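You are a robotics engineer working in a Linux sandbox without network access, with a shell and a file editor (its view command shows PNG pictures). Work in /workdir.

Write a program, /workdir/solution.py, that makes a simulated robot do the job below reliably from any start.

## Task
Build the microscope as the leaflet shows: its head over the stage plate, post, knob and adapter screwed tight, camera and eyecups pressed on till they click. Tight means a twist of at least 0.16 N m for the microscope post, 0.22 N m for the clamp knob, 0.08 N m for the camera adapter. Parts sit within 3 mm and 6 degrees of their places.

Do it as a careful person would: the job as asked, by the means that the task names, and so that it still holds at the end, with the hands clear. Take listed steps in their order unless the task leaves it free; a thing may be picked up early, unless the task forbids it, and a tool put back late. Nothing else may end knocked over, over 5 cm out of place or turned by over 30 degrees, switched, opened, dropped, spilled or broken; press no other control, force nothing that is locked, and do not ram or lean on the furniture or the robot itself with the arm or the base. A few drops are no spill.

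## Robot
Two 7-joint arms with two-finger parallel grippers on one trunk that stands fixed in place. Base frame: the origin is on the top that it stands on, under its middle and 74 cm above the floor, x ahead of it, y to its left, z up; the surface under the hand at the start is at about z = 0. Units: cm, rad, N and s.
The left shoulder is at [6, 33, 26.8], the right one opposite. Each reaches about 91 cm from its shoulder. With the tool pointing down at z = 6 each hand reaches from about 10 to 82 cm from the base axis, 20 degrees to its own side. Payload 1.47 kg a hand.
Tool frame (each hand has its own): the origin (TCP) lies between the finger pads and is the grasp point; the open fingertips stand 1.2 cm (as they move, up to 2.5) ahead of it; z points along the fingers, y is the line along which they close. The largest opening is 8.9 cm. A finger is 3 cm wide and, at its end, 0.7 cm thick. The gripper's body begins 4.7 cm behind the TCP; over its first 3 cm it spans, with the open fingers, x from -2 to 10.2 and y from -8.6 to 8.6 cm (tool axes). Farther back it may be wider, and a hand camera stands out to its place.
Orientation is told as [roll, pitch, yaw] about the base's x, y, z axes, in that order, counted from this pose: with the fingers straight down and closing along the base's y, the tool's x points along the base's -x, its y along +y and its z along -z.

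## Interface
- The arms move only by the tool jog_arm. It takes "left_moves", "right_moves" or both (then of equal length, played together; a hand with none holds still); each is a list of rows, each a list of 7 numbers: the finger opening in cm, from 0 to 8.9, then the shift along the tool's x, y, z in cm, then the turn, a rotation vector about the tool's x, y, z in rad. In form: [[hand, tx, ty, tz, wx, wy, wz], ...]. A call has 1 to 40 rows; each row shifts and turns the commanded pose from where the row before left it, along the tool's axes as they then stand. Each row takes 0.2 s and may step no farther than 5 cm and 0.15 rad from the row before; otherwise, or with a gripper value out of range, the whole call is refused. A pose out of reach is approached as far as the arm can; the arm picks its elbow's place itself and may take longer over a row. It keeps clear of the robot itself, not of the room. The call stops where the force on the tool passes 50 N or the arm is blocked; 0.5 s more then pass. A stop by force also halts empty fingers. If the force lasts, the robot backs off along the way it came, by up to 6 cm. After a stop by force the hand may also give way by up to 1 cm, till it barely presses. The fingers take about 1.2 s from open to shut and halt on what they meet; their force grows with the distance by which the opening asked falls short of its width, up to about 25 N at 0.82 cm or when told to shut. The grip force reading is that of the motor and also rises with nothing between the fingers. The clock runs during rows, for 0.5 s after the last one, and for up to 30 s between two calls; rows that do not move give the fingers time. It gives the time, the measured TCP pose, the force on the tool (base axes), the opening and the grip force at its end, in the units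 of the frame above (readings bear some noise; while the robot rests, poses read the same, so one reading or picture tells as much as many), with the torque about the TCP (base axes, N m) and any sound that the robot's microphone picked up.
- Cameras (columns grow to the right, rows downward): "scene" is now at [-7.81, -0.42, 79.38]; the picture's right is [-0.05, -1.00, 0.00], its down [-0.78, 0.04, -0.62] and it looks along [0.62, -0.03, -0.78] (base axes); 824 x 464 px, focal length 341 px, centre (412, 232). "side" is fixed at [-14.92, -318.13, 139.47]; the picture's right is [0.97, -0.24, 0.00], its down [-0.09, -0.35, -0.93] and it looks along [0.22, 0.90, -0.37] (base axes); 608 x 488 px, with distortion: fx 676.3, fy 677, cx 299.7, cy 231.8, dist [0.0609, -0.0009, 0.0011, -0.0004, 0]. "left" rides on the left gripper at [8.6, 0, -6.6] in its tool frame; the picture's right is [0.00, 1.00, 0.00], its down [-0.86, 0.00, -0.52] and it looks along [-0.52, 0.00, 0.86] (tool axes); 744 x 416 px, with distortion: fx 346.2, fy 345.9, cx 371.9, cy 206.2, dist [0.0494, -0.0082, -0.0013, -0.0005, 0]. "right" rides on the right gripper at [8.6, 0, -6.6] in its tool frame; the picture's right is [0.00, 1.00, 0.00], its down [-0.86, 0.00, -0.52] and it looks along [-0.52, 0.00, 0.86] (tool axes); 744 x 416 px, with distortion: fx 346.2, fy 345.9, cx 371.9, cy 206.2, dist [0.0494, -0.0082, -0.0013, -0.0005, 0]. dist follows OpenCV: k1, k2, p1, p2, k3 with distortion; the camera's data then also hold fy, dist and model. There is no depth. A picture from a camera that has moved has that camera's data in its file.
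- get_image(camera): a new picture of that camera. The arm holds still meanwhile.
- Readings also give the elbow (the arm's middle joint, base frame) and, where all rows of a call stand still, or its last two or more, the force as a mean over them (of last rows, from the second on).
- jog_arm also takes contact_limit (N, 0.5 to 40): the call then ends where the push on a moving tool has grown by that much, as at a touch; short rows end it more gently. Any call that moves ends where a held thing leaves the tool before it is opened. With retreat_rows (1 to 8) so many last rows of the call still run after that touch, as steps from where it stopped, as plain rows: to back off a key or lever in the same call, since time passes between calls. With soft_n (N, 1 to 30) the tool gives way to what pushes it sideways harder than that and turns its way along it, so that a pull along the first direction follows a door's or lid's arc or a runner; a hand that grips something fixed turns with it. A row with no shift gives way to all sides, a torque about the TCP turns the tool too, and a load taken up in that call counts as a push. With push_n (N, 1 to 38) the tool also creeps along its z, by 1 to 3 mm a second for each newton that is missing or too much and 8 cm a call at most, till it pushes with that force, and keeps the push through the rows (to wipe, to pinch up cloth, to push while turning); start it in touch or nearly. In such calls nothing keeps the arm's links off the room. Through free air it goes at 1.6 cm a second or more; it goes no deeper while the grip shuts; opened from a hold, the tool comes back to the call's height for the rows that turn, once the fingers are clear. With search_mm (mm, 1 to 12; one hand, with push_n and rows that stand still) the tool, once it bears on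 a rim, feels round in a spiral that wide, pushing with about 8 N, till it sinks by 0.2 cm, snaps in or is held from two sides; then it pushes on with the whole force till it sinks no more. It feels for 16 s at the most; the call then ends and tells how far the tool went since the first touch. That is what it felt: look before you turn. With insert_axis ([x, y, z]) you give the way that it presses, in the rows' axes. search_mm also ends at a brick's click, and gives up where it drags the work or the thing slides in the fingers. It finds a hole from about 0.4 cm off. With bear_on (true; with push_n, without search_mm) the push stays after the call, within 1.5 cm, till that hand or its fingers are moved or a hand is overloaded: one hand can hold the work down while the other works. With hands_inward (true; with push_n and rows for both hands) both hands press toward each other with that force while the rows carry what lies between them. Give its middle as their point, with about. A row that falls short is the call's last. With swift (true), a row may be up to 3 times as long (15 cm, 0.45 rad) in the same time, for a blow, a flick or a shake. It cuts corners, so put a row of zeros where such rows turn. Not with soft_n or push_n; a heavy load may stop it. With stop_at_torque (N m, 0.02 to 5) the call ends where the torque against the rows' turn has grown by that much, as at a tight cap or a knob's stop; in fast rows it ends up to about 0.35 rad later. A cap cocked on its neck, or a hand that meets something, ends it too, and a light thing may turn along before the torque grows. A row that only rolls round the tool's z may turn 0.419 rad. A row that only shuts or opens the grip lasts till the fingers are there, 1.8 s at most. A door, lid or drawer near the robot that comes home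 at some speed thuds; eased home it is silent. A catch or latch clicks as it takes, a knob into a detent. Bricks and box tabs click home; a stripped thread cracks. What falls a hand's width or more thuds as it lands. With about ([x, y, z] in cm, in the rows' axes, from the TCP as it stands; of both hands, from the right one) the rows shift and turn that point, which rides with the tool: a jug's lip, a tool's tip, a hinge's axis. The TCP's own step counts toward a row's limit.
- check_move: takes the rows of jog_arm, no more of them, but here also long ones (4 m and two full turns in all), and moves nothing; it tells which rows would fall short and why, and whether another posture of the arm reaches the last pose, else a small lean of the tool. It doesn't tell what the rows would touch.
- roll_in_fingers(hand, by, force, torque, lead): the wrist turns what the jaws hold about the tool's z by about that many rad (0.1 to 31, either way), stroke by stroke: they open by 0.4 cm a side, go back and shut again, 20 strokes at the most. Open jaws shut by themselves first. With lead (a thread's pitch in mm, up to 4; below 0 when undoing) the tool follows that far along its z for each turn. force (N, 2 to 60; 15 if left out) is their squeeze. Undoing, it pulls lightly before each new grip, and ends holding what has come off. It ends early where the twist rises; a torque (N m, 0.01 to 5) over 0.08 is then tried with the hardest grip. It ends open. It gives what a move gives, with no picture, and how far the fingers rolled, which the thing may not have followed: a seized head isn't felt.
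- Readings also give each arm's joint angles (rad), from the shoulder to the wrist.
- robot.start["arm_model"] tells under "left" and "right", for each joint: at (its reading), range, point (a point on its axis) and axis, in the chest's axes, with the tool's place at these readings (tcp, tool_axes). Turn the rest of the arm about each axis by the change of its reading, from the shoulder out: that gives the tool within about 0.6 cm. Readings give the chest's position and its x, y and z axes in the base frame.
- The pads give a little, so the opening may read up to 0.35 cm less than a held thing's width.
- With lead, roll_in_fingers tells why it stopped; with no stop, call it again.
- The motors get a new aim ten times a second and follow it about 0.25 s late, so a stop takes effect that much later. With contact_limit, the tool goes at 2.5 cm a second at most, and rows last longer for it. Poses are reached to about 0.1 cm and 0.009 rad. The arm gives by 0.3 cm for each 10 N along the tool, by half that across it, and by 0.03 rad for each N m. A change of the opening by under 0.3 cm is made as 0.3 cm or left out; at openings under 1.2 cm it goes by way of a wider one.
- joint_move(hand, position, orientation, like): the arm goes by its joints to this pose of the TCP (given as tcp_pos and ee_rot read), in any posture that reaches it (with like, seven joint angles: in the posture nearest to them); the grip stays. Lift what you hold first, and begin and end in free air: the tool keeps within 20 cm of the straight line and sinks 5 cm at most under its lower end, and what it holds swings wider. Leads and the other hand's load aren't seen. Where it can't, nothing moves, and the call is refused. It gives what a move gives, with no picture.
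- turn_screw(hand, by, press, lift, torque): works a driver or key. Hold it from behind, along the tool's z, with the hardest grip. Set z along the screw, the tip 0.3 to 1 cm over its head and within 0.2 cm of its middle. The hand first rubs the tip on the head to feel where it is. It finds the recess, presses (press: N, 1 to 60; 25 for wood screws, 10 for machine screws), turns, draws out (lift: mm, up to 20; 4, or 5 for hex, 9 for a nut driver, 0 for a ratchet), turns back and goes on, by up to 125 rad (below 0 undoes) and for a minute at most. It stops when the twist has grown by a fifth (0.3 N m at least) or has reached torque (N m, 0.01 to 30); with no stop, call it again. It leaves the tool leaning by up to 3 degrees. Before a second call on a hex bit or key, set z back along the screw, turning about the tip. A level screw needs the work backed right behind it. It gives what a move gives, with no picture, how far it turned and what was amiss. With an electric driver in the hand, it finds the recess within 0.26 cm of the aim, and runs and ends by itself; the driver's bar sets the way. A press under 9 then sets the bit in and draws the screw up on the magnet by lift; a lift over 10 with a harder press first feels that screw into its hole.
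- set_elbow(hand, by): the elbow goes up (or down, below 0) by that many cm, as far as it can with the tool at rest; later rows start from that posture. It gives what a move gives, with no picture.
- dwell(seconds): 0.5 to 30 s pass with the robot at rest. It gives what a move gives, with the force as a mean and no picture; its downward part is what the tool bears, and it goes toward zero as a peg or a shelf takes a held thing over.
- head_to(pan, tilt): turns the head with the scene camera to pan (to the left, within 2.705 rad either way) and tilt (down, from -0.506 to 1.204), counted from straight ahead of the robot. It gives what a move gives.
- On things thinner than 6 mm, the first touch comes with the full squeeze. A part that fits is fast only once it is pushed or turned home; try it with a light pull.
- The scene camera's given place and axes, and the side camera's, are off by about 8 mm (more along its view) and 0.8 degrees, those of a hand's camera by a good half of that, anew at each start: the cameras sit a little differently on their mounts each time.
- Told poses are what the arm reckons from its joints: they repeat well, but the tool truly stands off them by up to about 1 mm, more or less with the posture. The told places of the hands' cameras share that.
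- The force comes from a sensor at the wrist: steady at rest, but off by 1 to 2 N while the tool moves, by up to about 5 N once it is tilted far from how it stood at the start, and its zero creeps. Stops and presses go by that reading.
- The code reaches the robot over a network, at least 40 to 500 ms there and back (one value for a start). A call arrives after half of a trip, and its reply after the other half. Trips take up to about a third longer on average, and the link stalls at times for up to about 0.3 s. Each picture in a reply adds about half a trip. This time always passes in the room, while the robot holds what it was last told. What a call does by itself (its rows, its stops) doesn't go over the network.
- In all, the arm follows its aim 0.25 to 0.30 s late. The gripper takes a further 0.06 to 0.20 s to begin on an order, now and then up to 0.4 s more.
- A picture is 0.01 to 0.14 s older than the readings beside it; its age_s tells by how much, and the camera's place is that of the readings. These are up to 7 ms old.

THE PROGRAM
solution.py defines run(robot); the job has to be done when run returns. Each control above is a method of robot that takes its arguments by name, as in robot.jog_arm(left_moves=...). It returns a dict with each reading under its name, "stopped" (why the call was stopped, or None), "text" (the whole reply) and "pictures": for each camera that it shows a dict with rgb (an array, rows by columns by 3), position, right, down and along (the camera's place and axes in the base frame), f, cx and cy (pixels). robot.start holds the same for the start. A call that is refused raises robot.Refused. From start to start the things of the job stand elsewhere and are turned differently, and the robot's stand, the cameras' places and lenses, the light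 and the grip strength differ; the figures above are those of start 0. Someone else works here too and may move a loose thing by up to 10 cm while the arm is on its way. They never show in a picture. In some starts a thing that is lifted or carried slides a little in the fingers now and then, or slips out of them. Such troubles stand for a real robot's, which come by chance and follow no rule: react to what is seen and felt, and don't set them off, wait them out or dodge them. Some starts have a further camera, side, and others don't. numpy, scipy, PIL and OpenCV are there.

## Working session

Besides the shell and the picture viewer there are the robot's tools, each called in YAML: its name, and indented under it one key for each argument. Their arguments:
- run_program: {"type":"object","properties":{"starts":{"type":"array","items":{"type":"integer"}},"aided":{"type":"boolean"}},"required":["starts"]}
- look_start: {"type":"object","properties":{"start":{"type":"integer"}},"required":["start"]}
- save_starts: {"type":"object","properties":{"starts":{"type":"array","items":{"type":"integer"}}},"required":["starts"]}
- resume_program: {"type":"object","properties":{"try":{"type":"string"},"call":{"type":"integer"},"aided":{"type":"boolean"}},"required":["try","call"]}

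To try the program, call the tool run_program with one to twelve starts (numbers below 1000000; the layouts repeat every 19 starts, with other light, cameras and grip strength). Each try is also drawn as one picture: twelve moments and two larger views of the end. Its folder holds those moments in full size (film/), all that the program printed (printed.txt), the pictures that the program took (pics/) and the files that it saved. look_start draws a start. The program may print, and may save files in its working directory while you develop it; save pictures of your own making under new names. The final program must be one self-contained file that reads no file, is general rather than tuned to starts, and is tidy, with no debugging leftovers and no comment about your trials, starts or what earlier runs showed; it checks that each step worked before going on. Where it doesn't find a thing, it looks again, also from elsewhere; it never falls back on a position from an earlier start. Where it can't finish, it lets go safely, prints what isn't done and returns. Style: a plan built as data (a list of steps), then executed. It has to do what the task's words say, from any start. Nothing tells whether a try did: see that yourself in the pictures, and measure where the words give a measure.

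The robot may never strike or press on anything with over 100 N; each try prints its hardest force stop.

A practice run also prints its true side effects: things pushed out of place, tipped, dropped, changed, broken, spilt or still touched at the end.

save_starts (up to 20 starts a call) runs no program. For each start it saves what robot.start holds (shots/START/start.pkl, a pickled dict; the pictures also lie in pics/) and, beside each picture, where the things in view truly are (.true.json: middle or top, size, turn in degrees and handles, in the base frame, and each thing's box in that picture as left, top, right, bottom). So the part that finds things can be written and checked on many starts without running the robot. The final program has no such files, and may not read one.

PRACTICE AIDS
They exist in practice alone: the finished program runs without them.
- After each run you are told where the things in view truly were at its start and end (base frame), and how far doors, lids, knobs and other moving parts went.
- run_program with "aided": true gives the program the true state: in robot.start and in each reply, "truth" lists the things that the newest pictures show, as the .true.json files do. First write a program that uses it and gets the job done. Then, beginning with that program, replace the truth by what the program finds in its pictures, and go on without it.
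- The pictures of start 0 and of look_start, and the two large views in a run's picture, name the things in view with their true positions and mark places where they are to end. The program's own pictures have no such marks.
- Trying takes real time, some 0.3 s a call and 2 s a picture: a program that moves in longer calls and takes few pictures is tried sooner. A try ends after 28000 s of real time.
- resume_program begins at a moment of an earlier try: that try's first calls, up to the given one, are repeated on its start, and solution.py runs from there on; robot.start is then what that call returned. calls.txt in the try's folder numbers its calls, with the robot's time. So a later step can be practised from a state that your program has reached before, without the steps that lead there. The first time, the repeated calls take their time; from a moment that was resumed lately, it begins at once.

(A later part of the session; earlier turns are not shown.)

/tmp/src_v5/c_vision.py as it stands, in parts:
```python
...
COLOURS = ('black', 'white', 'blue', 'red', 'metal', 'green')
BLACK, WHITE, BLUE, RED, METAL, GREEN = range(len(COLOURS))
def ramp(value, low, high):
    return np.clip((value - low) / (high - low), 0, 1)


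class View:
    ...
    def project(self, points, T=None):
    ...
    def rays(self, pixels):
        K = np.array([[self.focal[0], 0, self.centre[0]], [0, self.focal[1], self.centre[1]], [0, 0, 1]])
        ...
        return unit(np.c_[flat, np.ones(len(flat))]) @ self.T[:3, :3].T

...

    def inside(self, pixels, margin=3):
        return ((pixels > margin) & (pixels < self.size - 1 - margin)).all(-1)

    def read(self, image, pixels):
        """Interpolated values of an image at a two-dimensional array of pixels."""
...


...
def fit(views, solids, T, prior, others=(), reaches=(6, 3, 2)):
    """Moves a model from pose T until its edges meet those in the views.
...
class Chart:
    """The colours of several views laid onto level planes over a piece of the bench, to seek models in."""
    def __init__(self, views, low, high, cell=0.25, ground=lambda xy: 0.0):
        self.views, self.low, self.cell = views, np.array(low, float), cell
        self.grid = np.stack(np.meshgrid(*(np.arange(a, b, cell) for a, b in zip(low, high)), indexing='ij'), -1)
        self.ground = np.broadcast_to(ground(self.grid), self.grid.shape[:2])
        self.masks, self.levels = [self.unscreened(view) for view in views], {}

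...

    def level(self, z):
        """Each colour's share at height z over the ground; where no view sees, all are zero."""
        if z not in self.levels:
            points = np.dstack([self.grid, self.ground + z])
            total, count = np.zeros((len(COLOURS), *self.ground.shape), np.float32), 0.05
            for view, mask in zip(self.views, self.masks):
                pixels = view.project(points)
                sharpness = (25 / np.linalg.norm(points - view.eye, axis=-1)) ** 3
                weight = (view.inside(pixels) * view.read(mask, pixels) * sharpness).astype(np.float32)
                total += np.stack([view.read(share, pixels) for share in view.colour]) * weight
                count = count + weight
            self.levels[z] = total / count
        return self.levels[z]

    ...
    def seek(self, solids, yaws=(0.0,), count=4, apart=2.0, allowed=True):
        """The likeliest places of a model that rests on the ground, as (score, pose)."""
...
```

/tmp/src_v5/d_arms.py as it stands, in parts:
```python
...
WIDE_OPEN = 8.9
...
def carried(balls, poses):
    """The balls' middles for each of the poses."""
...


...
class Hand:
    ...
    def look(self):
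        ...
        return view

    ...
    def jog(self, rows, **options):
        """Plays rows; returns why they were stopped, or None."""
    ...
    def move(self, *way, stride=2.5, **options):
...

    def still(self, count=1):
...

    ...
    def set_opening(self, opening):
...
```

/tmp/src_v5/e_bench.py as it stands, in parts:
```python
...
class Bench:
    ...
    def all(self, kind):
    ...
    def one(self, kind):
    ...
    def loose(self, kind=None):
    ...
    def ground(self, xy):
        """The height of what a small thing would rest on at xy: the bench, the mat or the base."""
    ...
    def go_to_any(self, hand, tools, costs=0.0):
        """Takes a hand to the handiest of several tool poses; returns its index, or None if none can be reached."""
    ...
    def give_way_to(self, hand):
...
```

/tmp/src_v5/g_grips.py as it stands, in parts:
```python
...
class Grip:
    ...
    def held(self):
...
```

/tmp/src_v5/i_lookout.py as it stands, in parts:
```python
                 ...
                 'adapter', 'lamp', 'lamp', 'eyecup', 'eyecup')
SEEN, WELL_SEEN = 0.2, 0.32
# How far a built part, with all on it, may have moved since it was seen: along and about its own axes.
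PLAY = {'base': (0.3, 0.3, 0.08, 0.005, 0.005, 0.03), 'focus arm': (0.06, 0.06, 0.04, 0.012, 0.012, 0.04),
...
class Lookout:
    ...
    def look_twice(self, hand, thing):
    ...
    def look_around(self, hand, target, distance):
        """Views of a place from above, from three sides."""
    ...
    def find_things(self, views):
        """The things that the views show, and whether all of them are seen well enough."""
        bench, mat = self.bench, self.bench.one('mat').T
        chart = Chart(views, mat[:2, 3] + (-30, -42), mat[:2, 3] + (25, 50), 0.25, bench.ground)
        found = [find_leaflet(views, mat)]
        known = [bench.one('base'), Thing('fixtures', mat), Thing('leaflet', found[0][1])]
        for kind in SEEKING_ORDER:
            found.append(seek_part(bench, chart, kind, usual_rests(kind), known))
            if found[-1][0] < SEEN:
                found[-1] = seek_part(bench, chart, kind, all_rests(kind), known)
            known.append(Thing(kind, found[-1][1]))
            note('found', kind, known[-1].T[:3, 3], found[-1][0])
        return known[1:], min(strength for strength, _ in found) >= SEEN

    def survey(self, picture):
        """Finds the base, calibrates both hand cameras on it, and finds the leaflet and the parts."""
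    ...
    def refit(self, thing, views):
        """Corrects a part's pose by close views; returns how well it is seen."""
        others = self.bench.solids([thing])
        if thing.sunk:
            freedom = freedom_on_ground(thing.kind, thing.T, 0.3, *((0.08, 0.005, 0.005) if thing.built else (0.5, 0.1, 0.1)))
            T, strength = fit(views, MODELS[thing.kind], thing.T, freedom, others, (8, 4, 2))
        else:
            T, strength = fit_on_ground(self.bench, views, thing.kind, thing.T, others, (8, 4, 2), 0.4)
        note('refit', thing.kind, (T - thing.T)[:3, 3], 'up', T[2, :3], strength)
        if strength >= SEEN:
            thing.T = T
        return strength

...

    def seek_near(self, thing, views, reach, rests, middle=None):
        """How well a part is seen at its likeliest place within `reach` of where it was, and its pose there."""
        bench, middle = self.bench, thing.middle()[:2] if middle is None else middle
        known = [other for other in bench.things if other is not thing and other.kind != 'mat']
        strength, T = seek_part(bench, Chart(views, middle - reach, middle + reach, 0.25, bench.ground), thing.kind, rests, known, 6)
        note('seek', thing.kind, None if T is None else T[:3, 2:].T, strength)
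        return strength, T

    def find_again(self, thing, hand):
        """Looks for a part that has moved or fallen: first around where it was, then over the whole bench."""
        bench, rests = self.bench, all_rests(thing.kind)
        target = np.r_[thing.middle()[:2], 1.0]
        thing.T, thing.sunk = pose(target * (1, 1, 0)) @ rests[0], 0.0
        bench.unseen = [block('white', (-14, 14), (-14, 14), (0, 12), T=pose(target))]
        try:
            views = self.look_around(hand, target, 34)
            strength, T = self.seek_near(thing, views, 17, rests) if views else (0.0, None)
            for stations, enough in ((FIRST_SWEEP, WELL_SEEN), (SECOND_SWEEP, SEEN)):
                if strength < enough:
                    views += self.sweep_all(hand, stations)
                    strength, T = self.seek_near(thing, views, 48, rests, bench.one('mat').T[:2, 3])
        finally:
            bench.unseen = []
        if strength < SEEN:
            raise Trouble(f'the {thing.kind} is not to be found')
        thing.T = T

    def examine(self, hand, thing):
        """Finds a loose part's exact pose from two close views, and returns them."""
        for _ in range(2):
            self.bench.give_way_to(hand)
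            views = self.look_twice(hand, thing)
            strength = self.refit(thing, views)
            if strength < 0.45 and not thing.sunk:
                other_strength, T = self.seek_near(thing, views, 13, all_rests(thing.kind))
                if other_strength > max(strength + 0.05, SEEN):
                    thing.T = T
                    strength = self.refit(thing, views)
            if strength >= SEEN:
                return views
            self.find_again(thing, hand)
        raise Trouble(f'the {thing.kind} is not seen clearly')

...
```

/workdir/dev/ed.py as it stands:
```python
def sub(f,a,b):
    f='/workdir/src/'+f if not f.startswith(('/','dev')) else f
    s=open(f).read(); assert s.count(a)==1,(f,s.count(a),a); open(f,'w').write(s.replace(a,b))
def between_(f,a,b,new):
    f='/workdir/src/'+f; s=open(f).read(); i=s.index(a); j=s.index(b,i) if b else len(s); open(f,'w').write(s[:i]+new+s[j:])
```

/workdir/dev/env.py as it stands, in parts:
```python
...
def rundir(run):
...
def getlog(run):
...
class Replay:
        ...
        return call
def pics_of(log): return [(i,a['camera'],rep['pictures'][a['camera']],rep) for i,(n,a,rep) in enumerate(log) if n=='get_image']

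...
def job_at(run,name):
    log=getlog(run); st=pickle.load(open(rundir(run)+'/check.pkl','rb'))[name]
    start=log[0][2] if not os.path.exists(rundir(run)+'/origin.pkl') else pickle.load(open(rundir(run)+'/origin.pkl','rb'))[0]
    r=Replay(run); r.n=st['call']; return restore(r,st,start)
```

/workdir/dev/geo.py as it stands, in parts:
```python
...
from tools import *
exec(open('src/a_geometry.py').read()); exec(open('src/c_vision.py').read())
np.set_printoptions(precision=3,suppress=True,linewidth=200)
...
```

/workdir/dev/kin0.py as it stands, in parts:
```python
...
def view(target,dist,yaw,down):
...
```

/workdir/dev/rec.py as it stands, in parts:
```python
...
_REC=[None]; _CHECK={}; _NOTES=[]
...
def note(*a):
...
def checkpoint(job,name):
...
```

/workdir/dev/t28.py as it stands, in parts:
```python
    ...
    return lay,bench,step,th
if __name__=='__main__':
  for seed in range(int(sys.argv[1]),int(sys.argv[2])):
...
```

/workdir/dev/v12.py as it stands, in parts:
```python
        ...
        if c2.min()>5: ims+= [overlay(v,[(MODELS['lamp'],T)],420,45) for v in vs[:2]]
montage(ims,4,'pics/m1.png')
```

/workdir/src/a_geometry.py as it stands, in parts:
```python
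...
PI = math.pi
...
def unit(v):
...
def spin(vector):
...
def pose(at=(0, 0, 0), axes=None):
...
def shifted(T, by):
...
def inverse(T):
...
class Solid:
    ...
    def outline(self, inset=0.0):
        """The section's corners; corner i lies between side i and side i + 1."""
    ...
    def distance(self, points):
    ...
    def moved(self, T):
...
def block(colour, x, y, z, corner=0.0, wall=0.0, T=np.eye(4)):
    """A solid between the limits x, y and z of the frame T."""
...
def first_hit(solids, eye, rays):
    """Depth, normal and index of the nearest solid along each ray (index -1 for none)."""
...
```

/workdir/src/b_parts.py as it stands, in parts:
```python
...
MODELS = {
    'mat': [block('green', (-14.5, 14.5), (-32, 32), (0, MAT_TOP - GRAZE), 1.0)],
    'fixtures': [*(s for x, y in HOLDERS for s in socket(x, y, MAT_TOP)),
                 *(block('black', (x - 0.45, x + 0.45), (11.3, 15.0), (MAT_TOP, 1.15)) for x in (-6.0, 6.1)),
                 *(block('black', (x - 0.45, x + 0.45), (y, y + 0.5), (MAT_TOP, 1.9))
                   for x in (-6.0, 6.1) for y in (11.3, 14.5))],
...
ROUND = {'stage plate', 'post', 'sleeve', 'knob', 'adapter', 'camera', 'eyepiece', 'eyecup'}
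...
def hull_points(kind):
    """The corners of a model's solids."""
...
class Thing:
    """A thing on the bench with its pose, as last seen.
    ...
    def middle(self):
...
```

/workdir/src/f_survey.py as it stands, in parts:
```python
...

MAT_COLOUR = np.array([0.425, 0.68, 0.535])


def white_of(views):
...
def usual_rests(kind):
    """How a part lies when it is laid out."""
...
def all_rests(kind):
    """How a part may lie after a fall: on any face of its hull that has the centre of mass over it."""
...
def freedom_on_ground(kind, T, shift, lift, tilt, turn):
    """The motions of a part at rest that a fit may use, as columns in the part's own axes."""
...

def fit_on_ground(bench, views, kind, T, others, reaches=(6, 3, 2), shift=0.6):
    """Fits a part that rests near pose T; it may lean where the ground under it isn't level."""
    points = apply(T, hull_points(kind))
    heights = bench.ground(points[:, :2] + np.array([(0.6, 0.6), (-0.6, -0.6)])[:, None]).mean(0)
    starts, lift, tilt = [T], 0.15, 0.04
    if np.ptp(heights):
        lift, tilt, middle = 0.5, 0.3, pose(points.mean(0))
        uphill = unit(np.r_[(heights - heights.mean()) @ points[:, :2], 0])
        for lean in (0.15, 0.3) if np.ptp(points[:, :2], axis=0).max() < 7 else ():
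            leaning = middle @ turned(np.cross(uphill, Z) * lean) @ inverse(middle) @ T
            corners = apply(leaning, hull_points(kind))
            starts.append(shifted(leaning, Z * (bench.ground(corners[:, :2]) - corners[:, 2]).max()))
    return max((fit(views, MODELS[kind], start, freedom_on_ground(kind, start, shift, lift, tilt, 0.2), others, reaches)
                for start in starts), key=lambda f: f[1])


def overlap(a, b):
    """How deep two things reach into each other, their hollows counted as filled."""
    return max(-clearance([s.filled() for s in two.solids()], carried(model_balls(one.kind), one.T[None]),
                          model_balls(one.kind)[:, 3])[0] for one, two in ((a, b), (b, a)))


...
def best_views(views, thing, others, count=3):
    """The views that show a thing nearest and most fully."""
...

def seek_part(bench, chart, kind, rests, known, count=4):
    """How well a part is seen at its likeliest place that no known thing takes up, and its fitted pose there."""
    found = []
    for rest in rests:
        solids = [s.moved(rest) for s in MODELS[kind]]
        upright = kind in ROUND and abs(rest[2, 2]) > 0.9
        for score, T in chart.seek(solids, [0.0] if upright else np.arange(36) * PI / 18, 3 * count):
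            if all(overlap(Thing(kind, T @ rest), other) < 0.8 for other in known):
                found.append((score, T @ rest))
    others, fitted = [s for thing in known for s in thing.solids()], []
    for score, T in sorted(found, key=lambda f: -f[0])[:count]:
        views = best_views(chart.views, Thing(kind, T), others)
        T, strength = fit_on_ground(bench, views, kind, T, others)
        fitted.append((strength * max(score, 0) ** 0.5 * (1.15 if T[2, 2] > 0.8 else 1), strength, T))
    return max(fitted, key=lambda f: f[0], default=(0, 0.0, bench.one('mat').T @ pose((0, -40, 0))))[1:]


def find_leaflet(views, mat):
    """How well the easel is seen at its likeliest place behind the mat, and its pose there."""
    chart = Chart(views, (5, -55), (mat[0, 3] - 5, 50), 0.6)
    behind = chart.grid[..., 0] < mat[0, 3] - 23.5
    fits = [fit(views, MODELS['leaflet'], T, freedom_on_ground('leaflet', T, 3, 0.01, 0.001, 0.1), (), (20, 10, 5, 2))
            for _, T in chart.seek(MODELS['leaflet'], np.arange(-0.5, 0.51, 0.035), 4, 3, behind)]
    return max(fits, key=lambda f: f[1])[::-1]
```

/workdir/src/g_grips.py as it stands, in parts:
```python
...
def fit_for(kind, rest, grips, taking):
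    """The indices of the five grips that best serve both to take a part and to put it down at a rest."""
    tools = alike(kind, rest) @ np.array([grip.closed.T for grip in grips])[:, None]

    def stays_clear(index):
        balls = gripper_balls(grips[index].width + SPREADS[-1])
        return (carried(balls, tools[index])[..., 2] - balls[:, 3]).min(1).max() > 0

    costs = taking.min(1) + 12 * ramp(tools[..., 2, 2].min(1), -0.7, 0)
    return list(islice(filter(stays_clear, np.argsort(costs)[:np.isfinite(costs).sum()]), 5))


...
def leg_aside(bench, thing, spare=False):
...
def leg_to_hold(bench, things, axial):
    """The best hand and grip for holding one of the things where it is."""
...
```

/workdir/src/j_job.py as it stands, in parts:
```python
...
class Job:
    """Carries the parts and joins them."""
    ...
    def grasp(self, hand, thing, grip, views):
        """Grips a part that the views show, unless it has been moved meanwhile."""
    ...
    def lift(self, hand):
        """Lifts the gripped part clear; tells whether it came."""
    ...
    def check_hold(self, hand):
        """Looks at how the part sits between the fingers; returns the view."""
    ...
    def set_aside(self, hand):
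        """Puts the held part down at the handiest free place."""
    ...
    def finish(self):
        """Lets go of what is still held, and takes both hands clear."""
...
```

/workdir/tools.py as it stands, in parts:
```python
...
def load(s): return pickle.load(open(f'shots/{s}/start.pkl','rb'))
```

```bash
cd /workdir && cat > /tmp/e1.py <<'E'
exec(open('dev/ed.py').read())
sub('g_grips.py','''    costs = taking.min(1) + 12 * ramp(tools[..., 2, 2].min(1), -0.7, 0)
    return list(islice(filter(stays_clear, np.argsort(costs)[:np.isfinite(costs).sum()]), 5))
''','''    return sorted({index for costs in taking.T + 12 * ramp(tools[..., 2, 2].min(1), -0.7, 0)
                   for index in islice(filter(stays_clear, np.argsort(costs)[:np.isfinite(costs).sum()]), 4)})
''')
sub('g_grips.py','"""The indices of the five grips that best serve both to take a part and to put it down at a rest."""','"""The indices of the few grips with which each hand can best both take a part and put it down at a rest."""')
E
python3 /tmp/e1.py
cat > dev/main_drop.py <<'E'
# dev only: lets parts fall on purpose, to collect pictures of fallen parts and to practise taking them up again
TRUE={'stage plate':'stage plate','lamp':'spot lamp','sleeve':'spacer sleeve','focus arm':'focus arm','head':'microscope head','eyepiece':'eyepiece','post':'microscope post','knob':'clamp knob','eyecup':'eyecup','adapter':'camera adapter','camera':'microscope camera'}
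def run(robot):
    job=Job(robot); b=job.bench; lo=job.lookout
    lo.survey(robot.start['pictures']['scene']); rng=np.random.default_rng(int(robot.start['left_tcp_pos'][0]*100))
    order=['lamp','lamp','lamp','lamp','knob','eyecup','eyepiece','adapter','camera','stage plate','eyecup','eyepiece','focus arm','head','sleeve','post']
    for n,kind in enumerate(order):
        try:
            things=b.loose(kind); th=things[n%len(things)]
            if getattr(th,'lost',0): continue
            def plan():
                leg=leg_to_hold(b,[th],False)
                return leg if leg.cost<8 else min(leg,leg_aside(b,th,True),key=lambda l:l.cost)
            leg=plan()
            if leg.cost==np.inf: note('no grip',kind); continue
            hand=leg.hand; views=lo.examine(hand,th); leg=plan()
            if leg.cost==np.inf: note('no grip',kind); continue
            if leg.hand is not hand: hand=leg.hand; views=lo.examine(hand,th)
            note('take',kind,leg.cost,leg.grip.cost,leg.grip.roll)
            b.give_way_to(hand); job.grasp(hand,th,leg.grip,views)
            try:
                job.lift(hand); job.check_hold(hand)
                if rng.random()>0.2:
                    home=th.middle(); base=b.one('base').T[:3,3]; held=hand.T@inverse(hand.grip)
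                    at=home+rng.uniform(0.1,0.8)*(base-home)+np.r_[rng.normal(0,2,2),0]
                    low=rng.uniform(5,9) if kind in('head','focus arm','post','sleeve') else rng.uniform(8,17)
                    tip=np.r_[rng.normal(0,0.35,2),0]
                    tools=[pose((*at[:2],low+dz),spin(tip)@spin(Z*y)@held[:3,:3])@hand.grip for dz in(0,3,6,10) for y in rng.uniform(-1.5,1.5,4)]
                    b.go_to_any(hand,tools,np.repeat([0,3,6,9],4))
                hand.load=None; hand.set_opening(WIDE_OPEN); hand.jog(hand.still(8))
            except Trouble as t: note('TROUBLE',t); hand.load=None
            th.T=hand.T@inverse(hand.grip); hand.move(shifted(hand.T,4*Z),stride=1.0,contact_limit=8); hand.set_opening(WIDE_OPEN)
            checkpoint(job,f'drop{n}'); _CHECK[f'drop{n}'].update(index=b.things.index(th),side=hand.side)
            target=np.r_[th.middle()[:2],1.0]; th.T=pose(target*(1,1,0))@all_rests(kind)[0]
            b.unseen=[block('white',(-14,14),(-14,14),(0,12),T=pose(target))]
            views=lo.look_around(hand,target,34); b.unseen=[]
            others=[t for t in things if t is not th]
            cands=[t for t in hand.readings['truth'] if t['name']==TRUE[kind] and all(np.linalg.norm(np.array(t['centre'])-o.middle())>1.5 for o in others)]
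            st,T=lo.seek_near(th,views,17,all_rests(kind))
            if not cands: note('lost',kind); th.lost=1; th.T=pose((100,0,-50)); continue
            c=min(cands,key=lambda t:np.linalg.norm(np.array(t['centre'])-target)); th.T=T
            note('DROP',kind,'truth',c['centre'],c.get('tilt'),'found',th.middle(),math.degrees(math.acos(np.clip(T[2,2],-1,1))),st)
            _CHECK[f'drop{n}'].update(truth=c,far=len(_REC[0].log)-1)
            if np.linalg.norm(th.middle()-c['centre'])>1.5: th.T=shifted(th.T,c['centre']-th.middle())
            views=lo.look_twice(hand,th); _CHECK[f'drop{n}'].update(near=len(_REC[0].log)-1); lo.refit(th,views)
        except Trouble as t:
            note('TROUBLE',t)
            for h in job.hands:
                if h.load: job.set_aside(h)
    job.finish()
E
python3 build.py main_drop rec
```

```text
(no output)
```

run_program:
  starts: [53,54]
  aided: true

```text
start 53: the program ran to its end; ended at 929 s after 476 calls; force stops 0; side effects: ms lamp0 on the floor; picture: runs/028_start53/film.png
truly, at the start (base frame, cm): stage plate middle [24.8, 35.3, 0.4], turned -130.0 degrees; spot lamp middle [65.4, -6.8, 0.8], turned -157.0 degrees; spot lamp middle [28.3, -25.5, 0.8], turned -26.0 degrees; spacer sleeve middle [52.0, -13.5, 6.2], turned -1.0 degrees; focus arm middle [40.9, -13.5, 3.7], turned 90.0 degrees; microscope head middle [40.2, -24.2, 6.6], turned 90.0 degrees; eyepiece middle [36.5, 21.5, 3.2], turned 90.0 degrees; eyepiece middle [43.0, 21.5, 3.2], turned 90.0 degrees; microscope post middle [46.3, 15.1, 2.4], turned 90.0 degrees; clamp knob middle [38.7, 36.6, 1.0], turned 136.0 degrees; eyecup middle [49.7, 21.5, 1.5], turned 90.0 degrees; eyecup middle [56.5, 21.5, 1.5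], turned 90.0 degrees; camera adapter middle [62.0, 27.1, 2.4], turned -56.0 degrees; microscope camera middle [64.1, 17.6, 1.9], turned -9.0 degrees; microscope leaflet middle [19.0, 6.7, 13.3], turned 90.0 degrees; microscope base middle [46.5, 2.0, 2.2], turned 90.0 degrees
truly, at the end (base frame, cm): stage plate middle [25.0, 35.1, 0.4], turned -132.0 degrees; spot lamp middle [104.2, -11.7, -73.1], turned 153.0 degrees; spot lamp middle [50.0, -10.0, 1.5], turned 90.0 degrees; spacer sleeve middle [52.0, -13.7, 6.2], turned -3.0 degrees; focus arm middle [40.7, -13.6, 3.7], turned 87.0 degrees; microscope head middle [45.0, -9.1, 4.7], turned 168.0 degrees; eyepiece middle [41.8, 12.2, 3.0], turned 34.0 degrees; eyepiece middle [42.8, 21.5, 3.2], turned 93.0 degrees; microscope post middle [36.5, 1.0, 3.9], turned -134.0 degrees; clamp knob middle [38.4, 8.4, 3.3], turned 6.0 degrees; eyecup middle [51.5, 11.3, 2.5], turned 128.0 degrees; eyecup middle [49.8, 8.4, 3.1], turned 125.0 degrees; camera adapter middle [56.4, 12.3, 2.6], turned -115.0 degrees; microscope camera middle [54.3, 1.7, 4.3], turned 2.0 degrees
cpu 105

start 54: the program ran to its end; ended at 863 s after 510 calls; force stops 0; side effects: ms spacer on the floor; picture: runs/028_start54/film.png
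truly, at the start (base frame, cm): stage plate middle [32.0, 29.9, 0.4], turned -40.0 degrees; spot lamp middle [70.5, -6.2, 0.8], turned 166.0 degrees; spot lamp middle [66.1, 9.0, 1.5], turned 137.0 degrees; spacer sleeve middle [61.5, -13.5, 6.2], turned 90.0 degrees; focus arm middle [45.9, -13.5, 3.7], turned 90.0 degrees; microscope head middle [41.6, -25.5, 6.6], turned -175.0 degrees; eyepiece middle [39.6, 20.9, 3.2], turned 82.0 degrees; eyepiece middle [48.0, 21.5, 3.2], turned 90.0 degrees; microscope post middle [51.3, 15.1, 2.4], turned 90.0 degrees; clamp knob middle [60.3, 40.2, 1.0], turned 92.0 degrees; eyecup middle [54.7, 21.5, 1.5], turned 90.0 degrees; eyecup middle [63.2, 22.0, 1.5], turned 59.0 degrees; camera adapter middle [70.1, 22.1, 1.9], turned -15.0 degrees; microscope camera middle [49.3, 38.8, 1.9], turned -163.0 degrees; microscope base middle [51.5, 2.0, 2.2], turned 90.0 degrees; work tray middle [51.5, 2.0, 1.1], turned 90.0 degrees
truly, at the end (base frame, cm): stage plate middle [32.0, 30.0, 0.4], turned -42.0 degrees; spot lamp middle [55.4, -1.0, 3.1], turned -161.0 degrees; spot lamp middle [55.5, 9.4, 2.4], turned 44.0 degrees; spacer sleeve middle [90.1, -7.7, -72.4], turned 124.0 degrees; focus arm middle [45.5, -13.3, 3.7], turned 90.0 degrees; microscope head middle [49.9, -8.6, 4.7], turned 168.0 degrees; eyepiece middle [51.2, 14.7, 2.2], turned -68.0 degrees; eyepiece middle [47.0, 11.6, 3.2], turned 2.0 degrees; microscope post middle [49.2, 20.2, 3.7], turned 29.0 degrees; clamp knob middle [51.8, 19.9, 1.7], turned 93.0 degrees; eyecup middle [54.9, 21.7, 1.5], turned 103.0 degrees; eyecup middle [59.1, 11.3, 2.5], turned -129.0 degrees; camera adapter middle [70.0, 22.1, 1.9], turned -9.0 degrees; microscope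 camera middle [31.1, 7.5, 2.0], turned -174.0 degrees
cpu 101
```

```bash
cd /workdir && for s in 53 54; do grep -h 'DROP\|TROUBLE\|no grip\|lost\|take\|Trace' runs/028_start$s/notes.txt | cut -c1-140; done
```

```text
[41] take lamp 1.37 2.00 0.00
[61] DROP lamp truth [49.7, -10.3, 1.6] 72 found [ 49.72 -10.39   1.68] 69.98 0.46
[73] take lamp 1.69 2.00 0.00
[94] DROP lamp truth [104.2, -11.7, -73.1] 90 found [48.83  6.18  3.02] 65.74 0.08
[94] TROUBLE the right hand finds no view of the lamp
[99] take lamp 15.96 10.00 0
[107] TROUBLE the fingers missed the lamp
[107] no grip lamp
[114] take knob 1.50 0.55 0.00
[138] DROP knob truth [38.4, 8.4, 3.3] 180 found [38.52  8.4   3.4 ] 2.44 0.69
[147] take eyecup 1.02 0.80 0.00
[168] DROP eyecup truth [50.9, 12.0, 2.4] 90 found [52.11 12.26  2.23] 100.32 0.19
[177] take eyepiece 0.41 0.80 0.00
[197] DROP eyepiece truth [42.8, 21.5, 3.2] 0 found [42.83 21.49  3.29] 0.52 0.37
[206] take adapter 0.65 0.55 0.00
[228] DROP adapter truth [52.9, 13.1, 4.5] 52 found [55.5  -0.35  3.72] 101.88 0.22
[237] take camera 0.39 0.00 0.00
[258] DROP camera truth [54.1, 1.7, 4.3] 90 found [54.21  1.68  4.24] 90.44 0.63
[271] take stage plate 2.24 0.00 0.00
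[291] DROP stage plate truth [25.0, 35.1, 0.4] 0 found [24.99 35.13  0.32] 0.91 0.60
[302] take eyecup 1.23 0.80 0.00
[321] DROP eyecup truth [49.8, 8.5, 3.1] 0 found [49.88  8.48  3.06] 1.23 0.57
[329] take eyepiece 0.42 0.80 0.00
[348] DROP eyepiece truth [42.2, 11.6, 3.5] 69 found [25.17  4.85  2.5 ] 179.77 0.13
[356] take focus arm 0.56 1.00 0.00
[375] DROP focus arm truth [40.7, -13.6, 3.7] 0 found [ 40.75 -13.61   3.79] 0.56 0.44
[385] take head 0.03 0 0.00
[407] DROP head truth [45.0, -9.1, 4.7] 50 found [47.2   0.93  6.33] 155.53 0.14
[419] take sleeve 0.50 1.00 0.00
[438] DROP sleeve truth [52.0, -13.7, 6.2] 0 found [ 52.11 -13.72   6.21] 0.20 0.55
[449] take post 10.98 8.00 0
[470] DROP post truth [36.5, 1.0, 3.9] 102 found [39.29 -3.39 11.34] 1.51 0.18
[40] take lamp 2.12 2.00 0.00
[59] DROP lamp truth [70.1, -12.7, 0.8] 88 found [ 70.   -12.77   0.79] 87.87 0.62
[77] take lamp 2.15 2.50 0.00
[90] DROP lamp truth [62.7, 9.2, 1.5] 88 found [47.45 -4.9   3.08] 88.17 0.00
[98] take lamp 2.45 2.00 0.00
[119] DROP lamp truth [55.4, -0.9, 3.2] 90 found [55.35 -1.01  3.1 ] 88.28 0.64
[130] take lamp 13.86 10.00 0
[151] DROP lamp truth [55.4, 9.4, 2.3] 93 found [55.35  9.24  2.4 ] 92.49 0.63
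[160] take knob 0.62 0.00 0.00
[181] DROP knob truth [52.0, 19.8, 1.7] 0 found [51.86 19.67  1.57] 1.12 0.65
[190] take eyecup 1.13 0.80 0.00
[211] DROP eyecup truth [58.8, 11.2, 2.6] 122 found [52.67  8.76  4.01] 101.40 0.30
[220] take eyepiece 0.40 0.80 0.00
[241] DROP eyepiece truth [48.8, 11.5, 3.3] 101 found [48.64 12.57  3.25] 178.84 0.12
[250] take adapter 0.01 0.00 0.00
[270] DROP adapter truth [70.0, 22.1, 1.9] 0 found [69.89 22.04  1.91] 1.11 0.57
[279] take camera 0.49 0.00 0.00
[301] DROP camera truth [31.1, 7.5, 2.0] 90 found [54.79  3.7   4.21] 179.96 0.04
[311] take stage plate 0.49 0.00 0.00
[327] DROP stage plate truth [32.0, 30.0, 0.4] 0 found [31.9  29.97  0.36] 1.23 0.78
[337] take eyecup 1.09 0.80 0.00
[357] DROP eyecup truth [54.9, 21.7, 1.5] 0 found [54.76 21.63  1.47] 0.39 0.55
[366] take eyepiece 0.42 0.80 0.00
[387] DROP eyepiece truth [51.1, 12.4, 2.9] 59 found [56.22  7.24  4.81] 178.95 0.09
[397] take focus arm 0.80 1.00 0.00
[416] DROP focus arm truth [45.6, -13.5, 3.7] 0 found [ 45.46 -13.57   3.73] 0.28 0.57
[424] take head 0.15 0 0.00
[445] DROP head truth [49.8, -8.6, 4.7] 50 found [50.92  1.37  7.53] 142.88 0.11
[453] take sleeve 0.51 1.00 0.00
[472] DROP sleeve truth [90.1, -7.7, -72.4] 90 found [56.01  4.96  7.78] 1.13 0.08
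[472] TROUBLE the right hand finds no view of the sleeve
[477] take post 12.73 8.00 0
[504] DROP post truth [49.2, 20.2, 3.7] 104 found [52.52  5.07 11.27] 2.29 0.19
```

```bash
cd /workdir && cat > dev/drops.py <<'E'
from env import *
def views_at(run,job,lo,hi,log):
    out=[]
    for n in range(lo+1,hi+1):
        if log[n][0]=='get_image' and log[n][1]['camera']!='scene':
            class R:
                Refused=Replay.Refused
                def get_image(s,camera): return log[n][2]
            h=job.hands[log[n][1]['camera']=='right']; h.robot=R(); out.append(h.look())
    return out
def drops(runs):
    for run in runs:
        ck=pickle.load(open(rundir(run)+'/check.pkl','rb')); log=getlog(run)
        for name,st in ck.items():
            if 'truth' in st and st['truth']['centre'][2]>-1 and 'near' in st:
                yield run,name,st,log
def load_drop(run,name,st,log):
    job=job_at(run,name); th=job.bench.things[st['index']]
    far=views_at(run,job,st['call'],st['far'],log); near=views_at(run,job,st['far'],st['near'],log)
    c=min((t for t in log[st['near']][2]['truth'] if t['name']==st['truth']['name']),key=lambda t:np.linalg.norm(np.subtract(t['centre'],st['truth']['centre'])),default=st['truth'])
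    return job,th,far,near,c
def crop(v,c,r,size=200):
    p=v.project(np.array(c,float)); k=r*v.focal[0]/np.linalg.norm(c-v.eye)
    M=np.array([[size/2/k,0,size/2-p[0]*size/2/k],[0,size/2/k,size/2-p[1]*size/2/k]])
    return cv2.warpAffine((255*(v.raw/255.)**0.6).astype(np.uint8),M,(size,size),flags=cv2.INTER_CUBIC),M
if __name__=='__main__':
    ims=[]
    for run,name,st,log in drops(sys.argv[1].split(',')):
        if len(sys.argv)>2 and f'{run[-2:]}.{name[4:]}' not in sys.argv[2].split(','): continue
        job,th,far,near,c=load_drop(run,name,st,log)
        for v in near:
            im=crop(v,np.array(c['centre']),2.5+0.5*max(c['size']))[0]; cv2.putText(im,f'{run[-2:]}.{name[4:]}',(2,12),0,0.45,(255,255,0),1); ims.append(im)
    ims+=[ims[0]*0]*(-len(ims)%6)
    Image.fromarray(np.vstack([np.hstack(ims[i:i+6]) for i in range(0,len(ims),6)])).save('pics/m1.png')
E
python3 dev/drops.py 28_53,28_54 53.4,53.5,53.7,53.8,53.11,53.13,53.15,54.1,54.5,54.6,54.8,54.11,54.13,54.15,54.3
```

```text
(no output)
```

View /workdir/pics/m1.png

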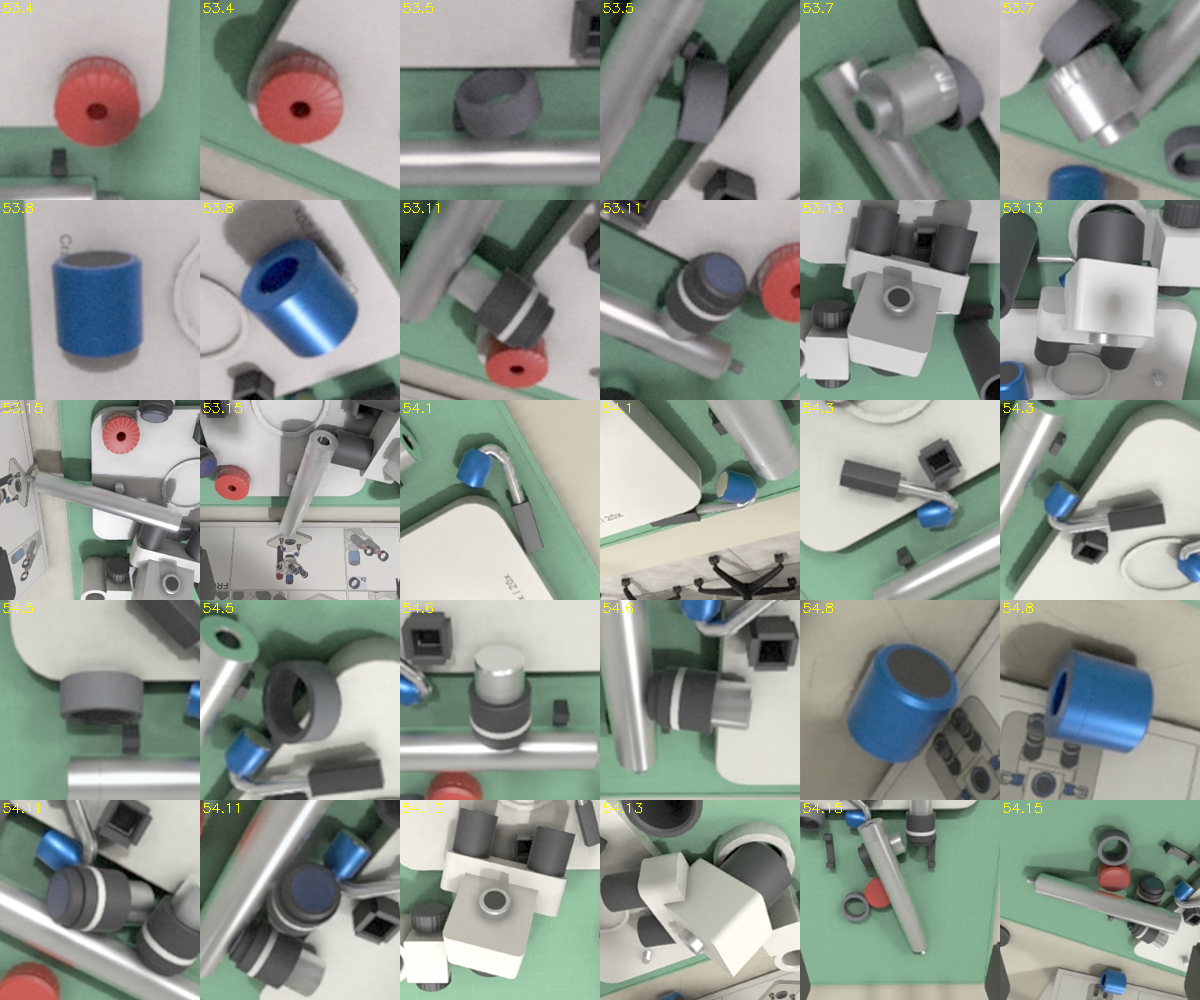

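```bash
cd /workdir && cat > /tmp/e1.py <<'E'
exec(open('dev/ed.py').read())
between_('f_survey.py','def fit_on_ground','def overlap','''def fit_on_ground(views, kind, T, others, reaches=(6, 3, 2), shift=0.6):
    return fit(views, MODELS[kind], T, freedom_on_ground(kind, T, shift, 0.2, 0.07, 0.2), others, reaches)


@cache
def skin(kind):
    """Points spread over a model's surface, with their outward normals and their colours."""
    def distances(points):
        return np.array([s.distance(points) for s in MODELS[kind]])

    corners = hull_points(kind)
    points = np.random.default_rng(0).uniform(corners.min(0) - 0.5, corners.max(0) + 0.5, (20000, 3))
    points = points[np.abs(distances(points).min(0) - 0.25) < 0.1][:160]
    apart = distances(points)
    normals = unit(np.stack([distances(points + 0.01 * axis).min(0) - apart.min(0) for axis in (X, Y, Z)], -1))
    colours = np.array([COLOURS.index(s.colour) for s in MODELS[kind]])[apart.argmin(0)]
    return points - normals * apart.min(0)[:, None], normals, colours


def unexplained(view, solids):
    """Each colour's share in a picture, faded where one of the solids accounts for it."""
    due = np.array([COLOURS.index(s.colour) for s in solids] + [-1])[view.render(solids)]
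    return view.colour * np.array([1 - 0.75 * ((due == c) | (c == METAL) & (due == WHITE)) for c in range(len(COLOURS))], np.float32)


def likeness(view, shares, kind, poses):
    """For each pose, how well a picture shows a part's colours on it and lacks them just outside its outline."""
    points, normals, colours = skin(kind)
    eyes = np.einsum('nij,ni->nj', poses[:, :3, :3], view.eye - poses[:, :3, 3])
    facing, score = unit(eyes) @ normals.T, 0.0
    for out, weights, gain in ((-0.1, ramp(facing, 0, 0.5), 1.0), (0.35, ramp(np.abs(facing), 0.4, 0.1), -0.5)):
        pixels = np.clip(view.project(carried(points + out * normals, poses)), 0, view.size - 1).astype(int)
        weights = weights / np.sqrt(np.bincount(colours)[colours])
        score = score + gain * (weights * shares[colours, pixels[..., 1], pixels[..., 0]]).sum(1) / (weights.sum(1) + 0.1)
    return score


def leaning_poses(bench, shares, kind, place):
    """Some unlike poses around a place in which a part, leaning in any way, matches its colours in some views.

    `shares` maps each view to its colours. A swarm of poses is shaken less and less, and its best are kept each time.
    """
    rng, middle = np.random.default_rng(0), Thing(kind, np.eye(4)).middle()
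    rests = np.array(all_rests(kind))[rng.integers(len(all_rests(kind)), size=1200), :3, :3]
    axes, at = spin(np.outer(rng.uniform(-PI, PI, len(rests)), Z)) @ rests, np.tile(place * (1, 1, 0), (len(rests), 1))
    for shake in (1.0, 0.8, 0.6, 0.45, 0.3, 0.2, 0.12, 0.08):
        axes = spin(rng.normal(0, 0.35 * shake, at.shape)) @ axes
        at = at + rng.normal(0, shake, at.shape) * (1.2, 1.2, 0.8)
        poses = np.tile(np.eye(4), (len(at), 1, 1))
        poses[:, :3, :3], poses[:, :3, 3] = axes, at - axes @ middle
        points = carried(skin(kind)[0][:60], poses)
        rise = np.maximum((bench.ground(points[..., :2]) - points[..., 2]).max(1) - 0.15, 0)
        at[:, 2], poses[:, 2, 3] = at[:, 2] + rise, poses[:, 2, 3] + rise
        order = np.argsort(-sum(likeness(view, share, kind, poses) for view, share in shares.items()))
        marks = (axes[:, :, 2] if kind in ROUND else axes.reshape(-1, 9))[order[:300]]
        rivals = np.tril(np.linalg.norm(marks[:, None] - marks, axis=-1) < 0.6, -1).sum(1)
        kept = np.repeat(order[:300][rivals < 8][:50], 10)
        axes, at = axes[kept], at[kept]
    return poses[order[:300][rivals == 0][:4]]


''')
between_('f_survey.py','def seek_part','def find_leaflet','''def seek_part(bench, chart, kind, known, fallen=False):
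    """How well a part is seen at its likeliest place that no known thing takes up, and its fitted pose there.

    It lies as it was laid out, unless it has `fallen`.
    """
    found, count = [], 6 if fallen else 4
    for rest in usual_rests(kind) + all_rests(kind) * fallen:
        solids = [s.moved(rest) for s in MODELS[kind]]
        upright = kind in ROUND and abs(rest[2, 2]) > 0.9
        for score, T in chart.seek(solids, [0.0] if upright else np.arange(36) * PI / 18, 3 * count):
            found.append((score, Thing(kind, T @ rest)))
    found.sort(key=lambda f: -f[0])
    others, fitted = [s for thing in known for s in thing.solids()], [(0.0, 0.0, bench.one('mat').T @ pose((0, -40, 0)))]

    def is_free(thing, depth=0.8):
        return all(overlap(thing, other) < depth for other in known)

    def try_out(score, views, start):
        T, strength = fit_on_ground(views, kind, start, others)
        if is_free(Thing(kind, T)):
            fitted.append((strength * max(score, 0) ** 0.5 * (1.15 if T[2, 2] > 0.95 else 1), strength, T))

    for score, thing in islice((f for f in found if is_free(f[1])), count):
        try_out(score, best_views(chart.views, thing, others), thing.T)
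    places, shares = [], {}
    for score, thing in found:
        if not fallen or len(places) == count or max(fitted, key=lambda f: f[0])[1] > PLAINLY_SEEN:
            break
        if all(np.linalg.norm(thing.middle() - place) > 3 for place in places) and is_free(thing, 1.6):
            places.append(thing.middle())
            views = best_views(chart.views, thing, others)
            shares.update({view: unexplained(view, others) for view in views if view not in shares})
            for start in leaning_poses(bench, {view: shares[view] for view in views}, kind, thing.middle()):
                try_out(score, views, start)
    return max(fitted, key=lambda f: f[0])[1:]


''')
sub('f_survey.py',"MAT_COLOUR = np.array([0.425, 0.68, 0.535])\n","MAT_COLOUR = np.array([0.425, 0.68, 0.535])\nSEEN, WELL_SEEN, PLAINLY_SEEN = 0.2, 0.32, 0.45\n")
sub('i_lookout.py',"SEEN, WELL_SEEN = 0.2, 0.32\n","")
sub('i_lookout.py',"seek_part(bench, chart, kind, usual_rests(kind), known)","seek_part(bench, chart, kind, known)")
sub('i_lookout.py',"seek_part(bench, chart, kind, all_rests(kind), known)","seek_part(bench, chart, kind, known, fallen=True)")
sub('i_lookout.py',"fit_on_ground(self.bench, views,","fit_on_ground(views,")
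sub('i_lookout.py',"def seek_near(self, thing, views, reach, rests, middle=None):","def seek_near(self, thing, views, reach, middle=None):")
sub('i_lookout.py',"""        strength, T = seek_part(bench, Chart(views, middle - reach, middle + reach, 0.25, bench.ground), thing.kind, rests, known, 6)
""","""        chart = Chart(views, middle - reach, middle + reach, 0.25, bench.ground)
        strength, T = seek_part(bench, chart, thing.kind, known, fallen=True)
""")
sub('i_lookout.py',"""        bench, rests = self.bench, all_rests(thing.kind)
        target = np.r_[thing.middle()[:2], 1.0]
        thing.T, thing.sunk = pose(target * (1, 1, 0)) @ rests[0], 0.0
""","""        bench, target = self.bench, np.r_[thing.middle()[:2], 1.0]
        thing.T, thing.sunk = pose(target * (1, 1, 0)) @ all_rests(thing.kind)[0], 0.0
""")
sub('i_lookout.py',"views, 17, rests)","views, 17)")
sub('i_lookout.py',"views, 48, rests, bench","views, 48, bench")
sub('i_lookout.py',"views, 13, all_rests(thing.kind))","views, 13)")
sub('i_lookout.py',"if strength < 0.45 and","if strength < PLAINLY_SEEN and")
sub('c_vision.py','''    def inside(self, pixels''','''    def render(self, solids):
        """The index of the solid that each pixel shows (-1 for none), worked out coarsely."""
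        u, v = np.meshgrid(np.arange(2, self.size[0], 4), np.arange(2, self.size[1], 4))
        index = first_hit(solids, self.eye, self.rays(np.stack([u, v], -1)))[2].reshape(u.shape)
        return cv2.resize(index.astype(np.int16), tuple(self.size), interpolation=cv2.INTER_NEAREST)

    def inside(self, pixels''')
between_('c_vision.py',"        self.masks, self.levels = [","    def level(self, z)",'''        self.masks = [cv2.erode(np.float32(view.render(view.screens) < 0), np.ones((9, 9))) for view in views]
        self.levels = {}

''')
sub('dev/main_drop.py','views,17,all_rests(kind))','views,17)')
E
python3 /tmp/e1.py; cat > dev/t30.py <<'E'
from drops import *
import time
_note=note
def note(*a): pass
import env; env.note=note
ims=[]
for run,name,st,log in drops(sys.argv[1].split(',')):
    tag=f'{run[-2:]}.{name[4:]}'
    if len(sys.argv)>2 and tag not in sys.argv[2].split(','): continue
    job,th,far,near,c=load_drop(run,name,st,log); lo=job.lookout; line=f'{tag} {th.kind:9.9} tilt {c["tilt"]:3}'
    th.T=pose(th.middle()*(1,1,0))@all_rests(th.kind)[0]; t=time.time()
    def err(T):
        tl=math.degrees(math.acos(np.clip(T[2,2],-1,1))); d=tl-c['tilt']
        if th.kind in('eyecup','sleeve','stage plate','knob'): d=min(d,180-tl-c['tilt'],key=abs)
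        e=np.linalg.norm(Thing(th.kind,T).middle()-c['centre']); return e<0.45 and abs(d)<9,f'{e:4.1f} {d:4.0f}'
    s,T=lo.seek_near(th,far,17); ok1,e=err(T); line+=f' | far {s:.2f} {e} {time.time()-t:2.0f}s'; t=time.time()
    th.T=T
    if np.linalg.norm(th.middle()-c['centre'])>1.5: th.T=shifted(th.T,c['centre']-th.middle())
    s=lo.refit(th,near)
    if s<PLAINLY_SEEN:
        s2,T=lo.seek_near(th,near,13)
        if s2>max(s+0.05,SEEN): th.T=T; s=lo.refit(th,near)
    ok2,e=err(th.T); print(line+f' | near {s:.2f} {e} {time.time()-t:2.0f}s','' if ok1 else 'FAR','' if ok2 else 'NEAR',flush=True)
E
export OMP_NUM_THREADS=1; python3 dev/t30.py 28_53 > /tmp/a.txt 2>&1 & python3 dev/t30.py 28_54 > /tmp/b.txt 2>&1; wait; cat /tmp/a.txt /tmp/b.txt
```

```text
53.0 lamp      tilt  72 | far 0.52  0.1   -2  2s | near 0.50  0.2   -1  0s  
53.4 knob      tilt 180 | far 0.69  0.1   -1  1s | near 0.67  0.1   -2  0s  
53.5 eyecup    tilt  90 | far 0.21  0.3   40  5s | near 0.31  0.3    1  3s FAR 
53.6 eyepiece  tilt   0 | far 0.37  0.1    1  6s | near 0.44  0.1    0  4s  
53.7 adapter   tilt  52 | far 0.16  7.3   38  5s | near 0.29  0.1   36  3s FAR NEAR
53.8 camera    tilt  90 | far 0.64  0.1    0  1s | near 0.67  0.1    1  0s  
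53.9 stage pla tilt   0 | far 0.59  0.1    1  1s | near 0.63  0.1    2  0s  
53.10 eyecup    tilt   0 | far 0.57  0.1    1  1s | near 0.50  0.1    1  0s  
53.11 eyepiece  tilt  69 | far 0.49  0.4   11  4s | near 0.55  0.2    3  0s FAR 
53.12 focus arm tilt   0 | far 0.44  0.1    1  9s | near 0.42  0.1    0  6s  
53.13 head      tilt  50 | far 0.13 10.3  108  9s | near 0.08  0.0  108  7s FAR NEAR
53.14 sleeve    tilt   0 | far 0.55  0.1    0  1s | near 0.63  0.1    0  0s  
53.15 post      tilt 102 | far 0.38  9.2   -4  5s | near 0.61  0.1   -0  0s FAR 
54.0 lamp      tilt  88 | far 0.62  0.1   -0  2s | near 0.60  0.1   -0  0s  
54.1 lamp      tilt  88 | far 0.00 48.3  -88  1s | near 0.55  0.2   -0  1s FAR 
54.2 lamp      tilt  90 | far 0.64  0.2   -2  2s | near 0.62  0.2   -0  0s  
54.3 lamp      tilt  93 | far 0.49  0.7   -4  2s | near 0.45  0.7   -1  0s FAR NEAR
54.4 knob      tilt   0 | far 0.65  0.2    2  1s | near 0.67  0.2    2  0s  
54.5 eyecup    tilt 122 | far 0.29 13.3   -4  5s | near 0.31 12.0  -26  4s FAR NEAR
54.6 eyepiece  tilt 101 | far 0.12  7.4   11  5s | near 0.16  0.0   11  4s FAR NEAR
54.7 adapter   tilt   0 | far 0.57  0.1    1  1s | near 0.54  0.1    1  0s  
54.8 camera    tilt  90 | far 0.09 25.1  -41  5s | near 0.55  0.2    1  1s FAR 
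54.9 stage pla tilt   0 | far 0.78  0.1    2  0s | near 0.70  0.1    1  0s  
54.10 eyecup    tilt   0 | far 0.55  0.2    1  1s | near 0.53  0.1    1  0s  
54.11 eyepiece  tilt  59 | far 0.34  1.7   47  6s | near 0.13  0.0   47  5s FAR NEAR
54.12 focus arm tilt   0 | far 0.57  0.2    0  3s | near 0.48  0.2    0  0s  
54.13 head      tilt  50 | far 0.12 10.2  118 10s | near 0.05  0.0  118  6s FAR NEAR
54.15 post      tilt 104 | far 0.35  0.3  -32  5s | near 0.37  0.4  -30  4s FAR NEAR
```

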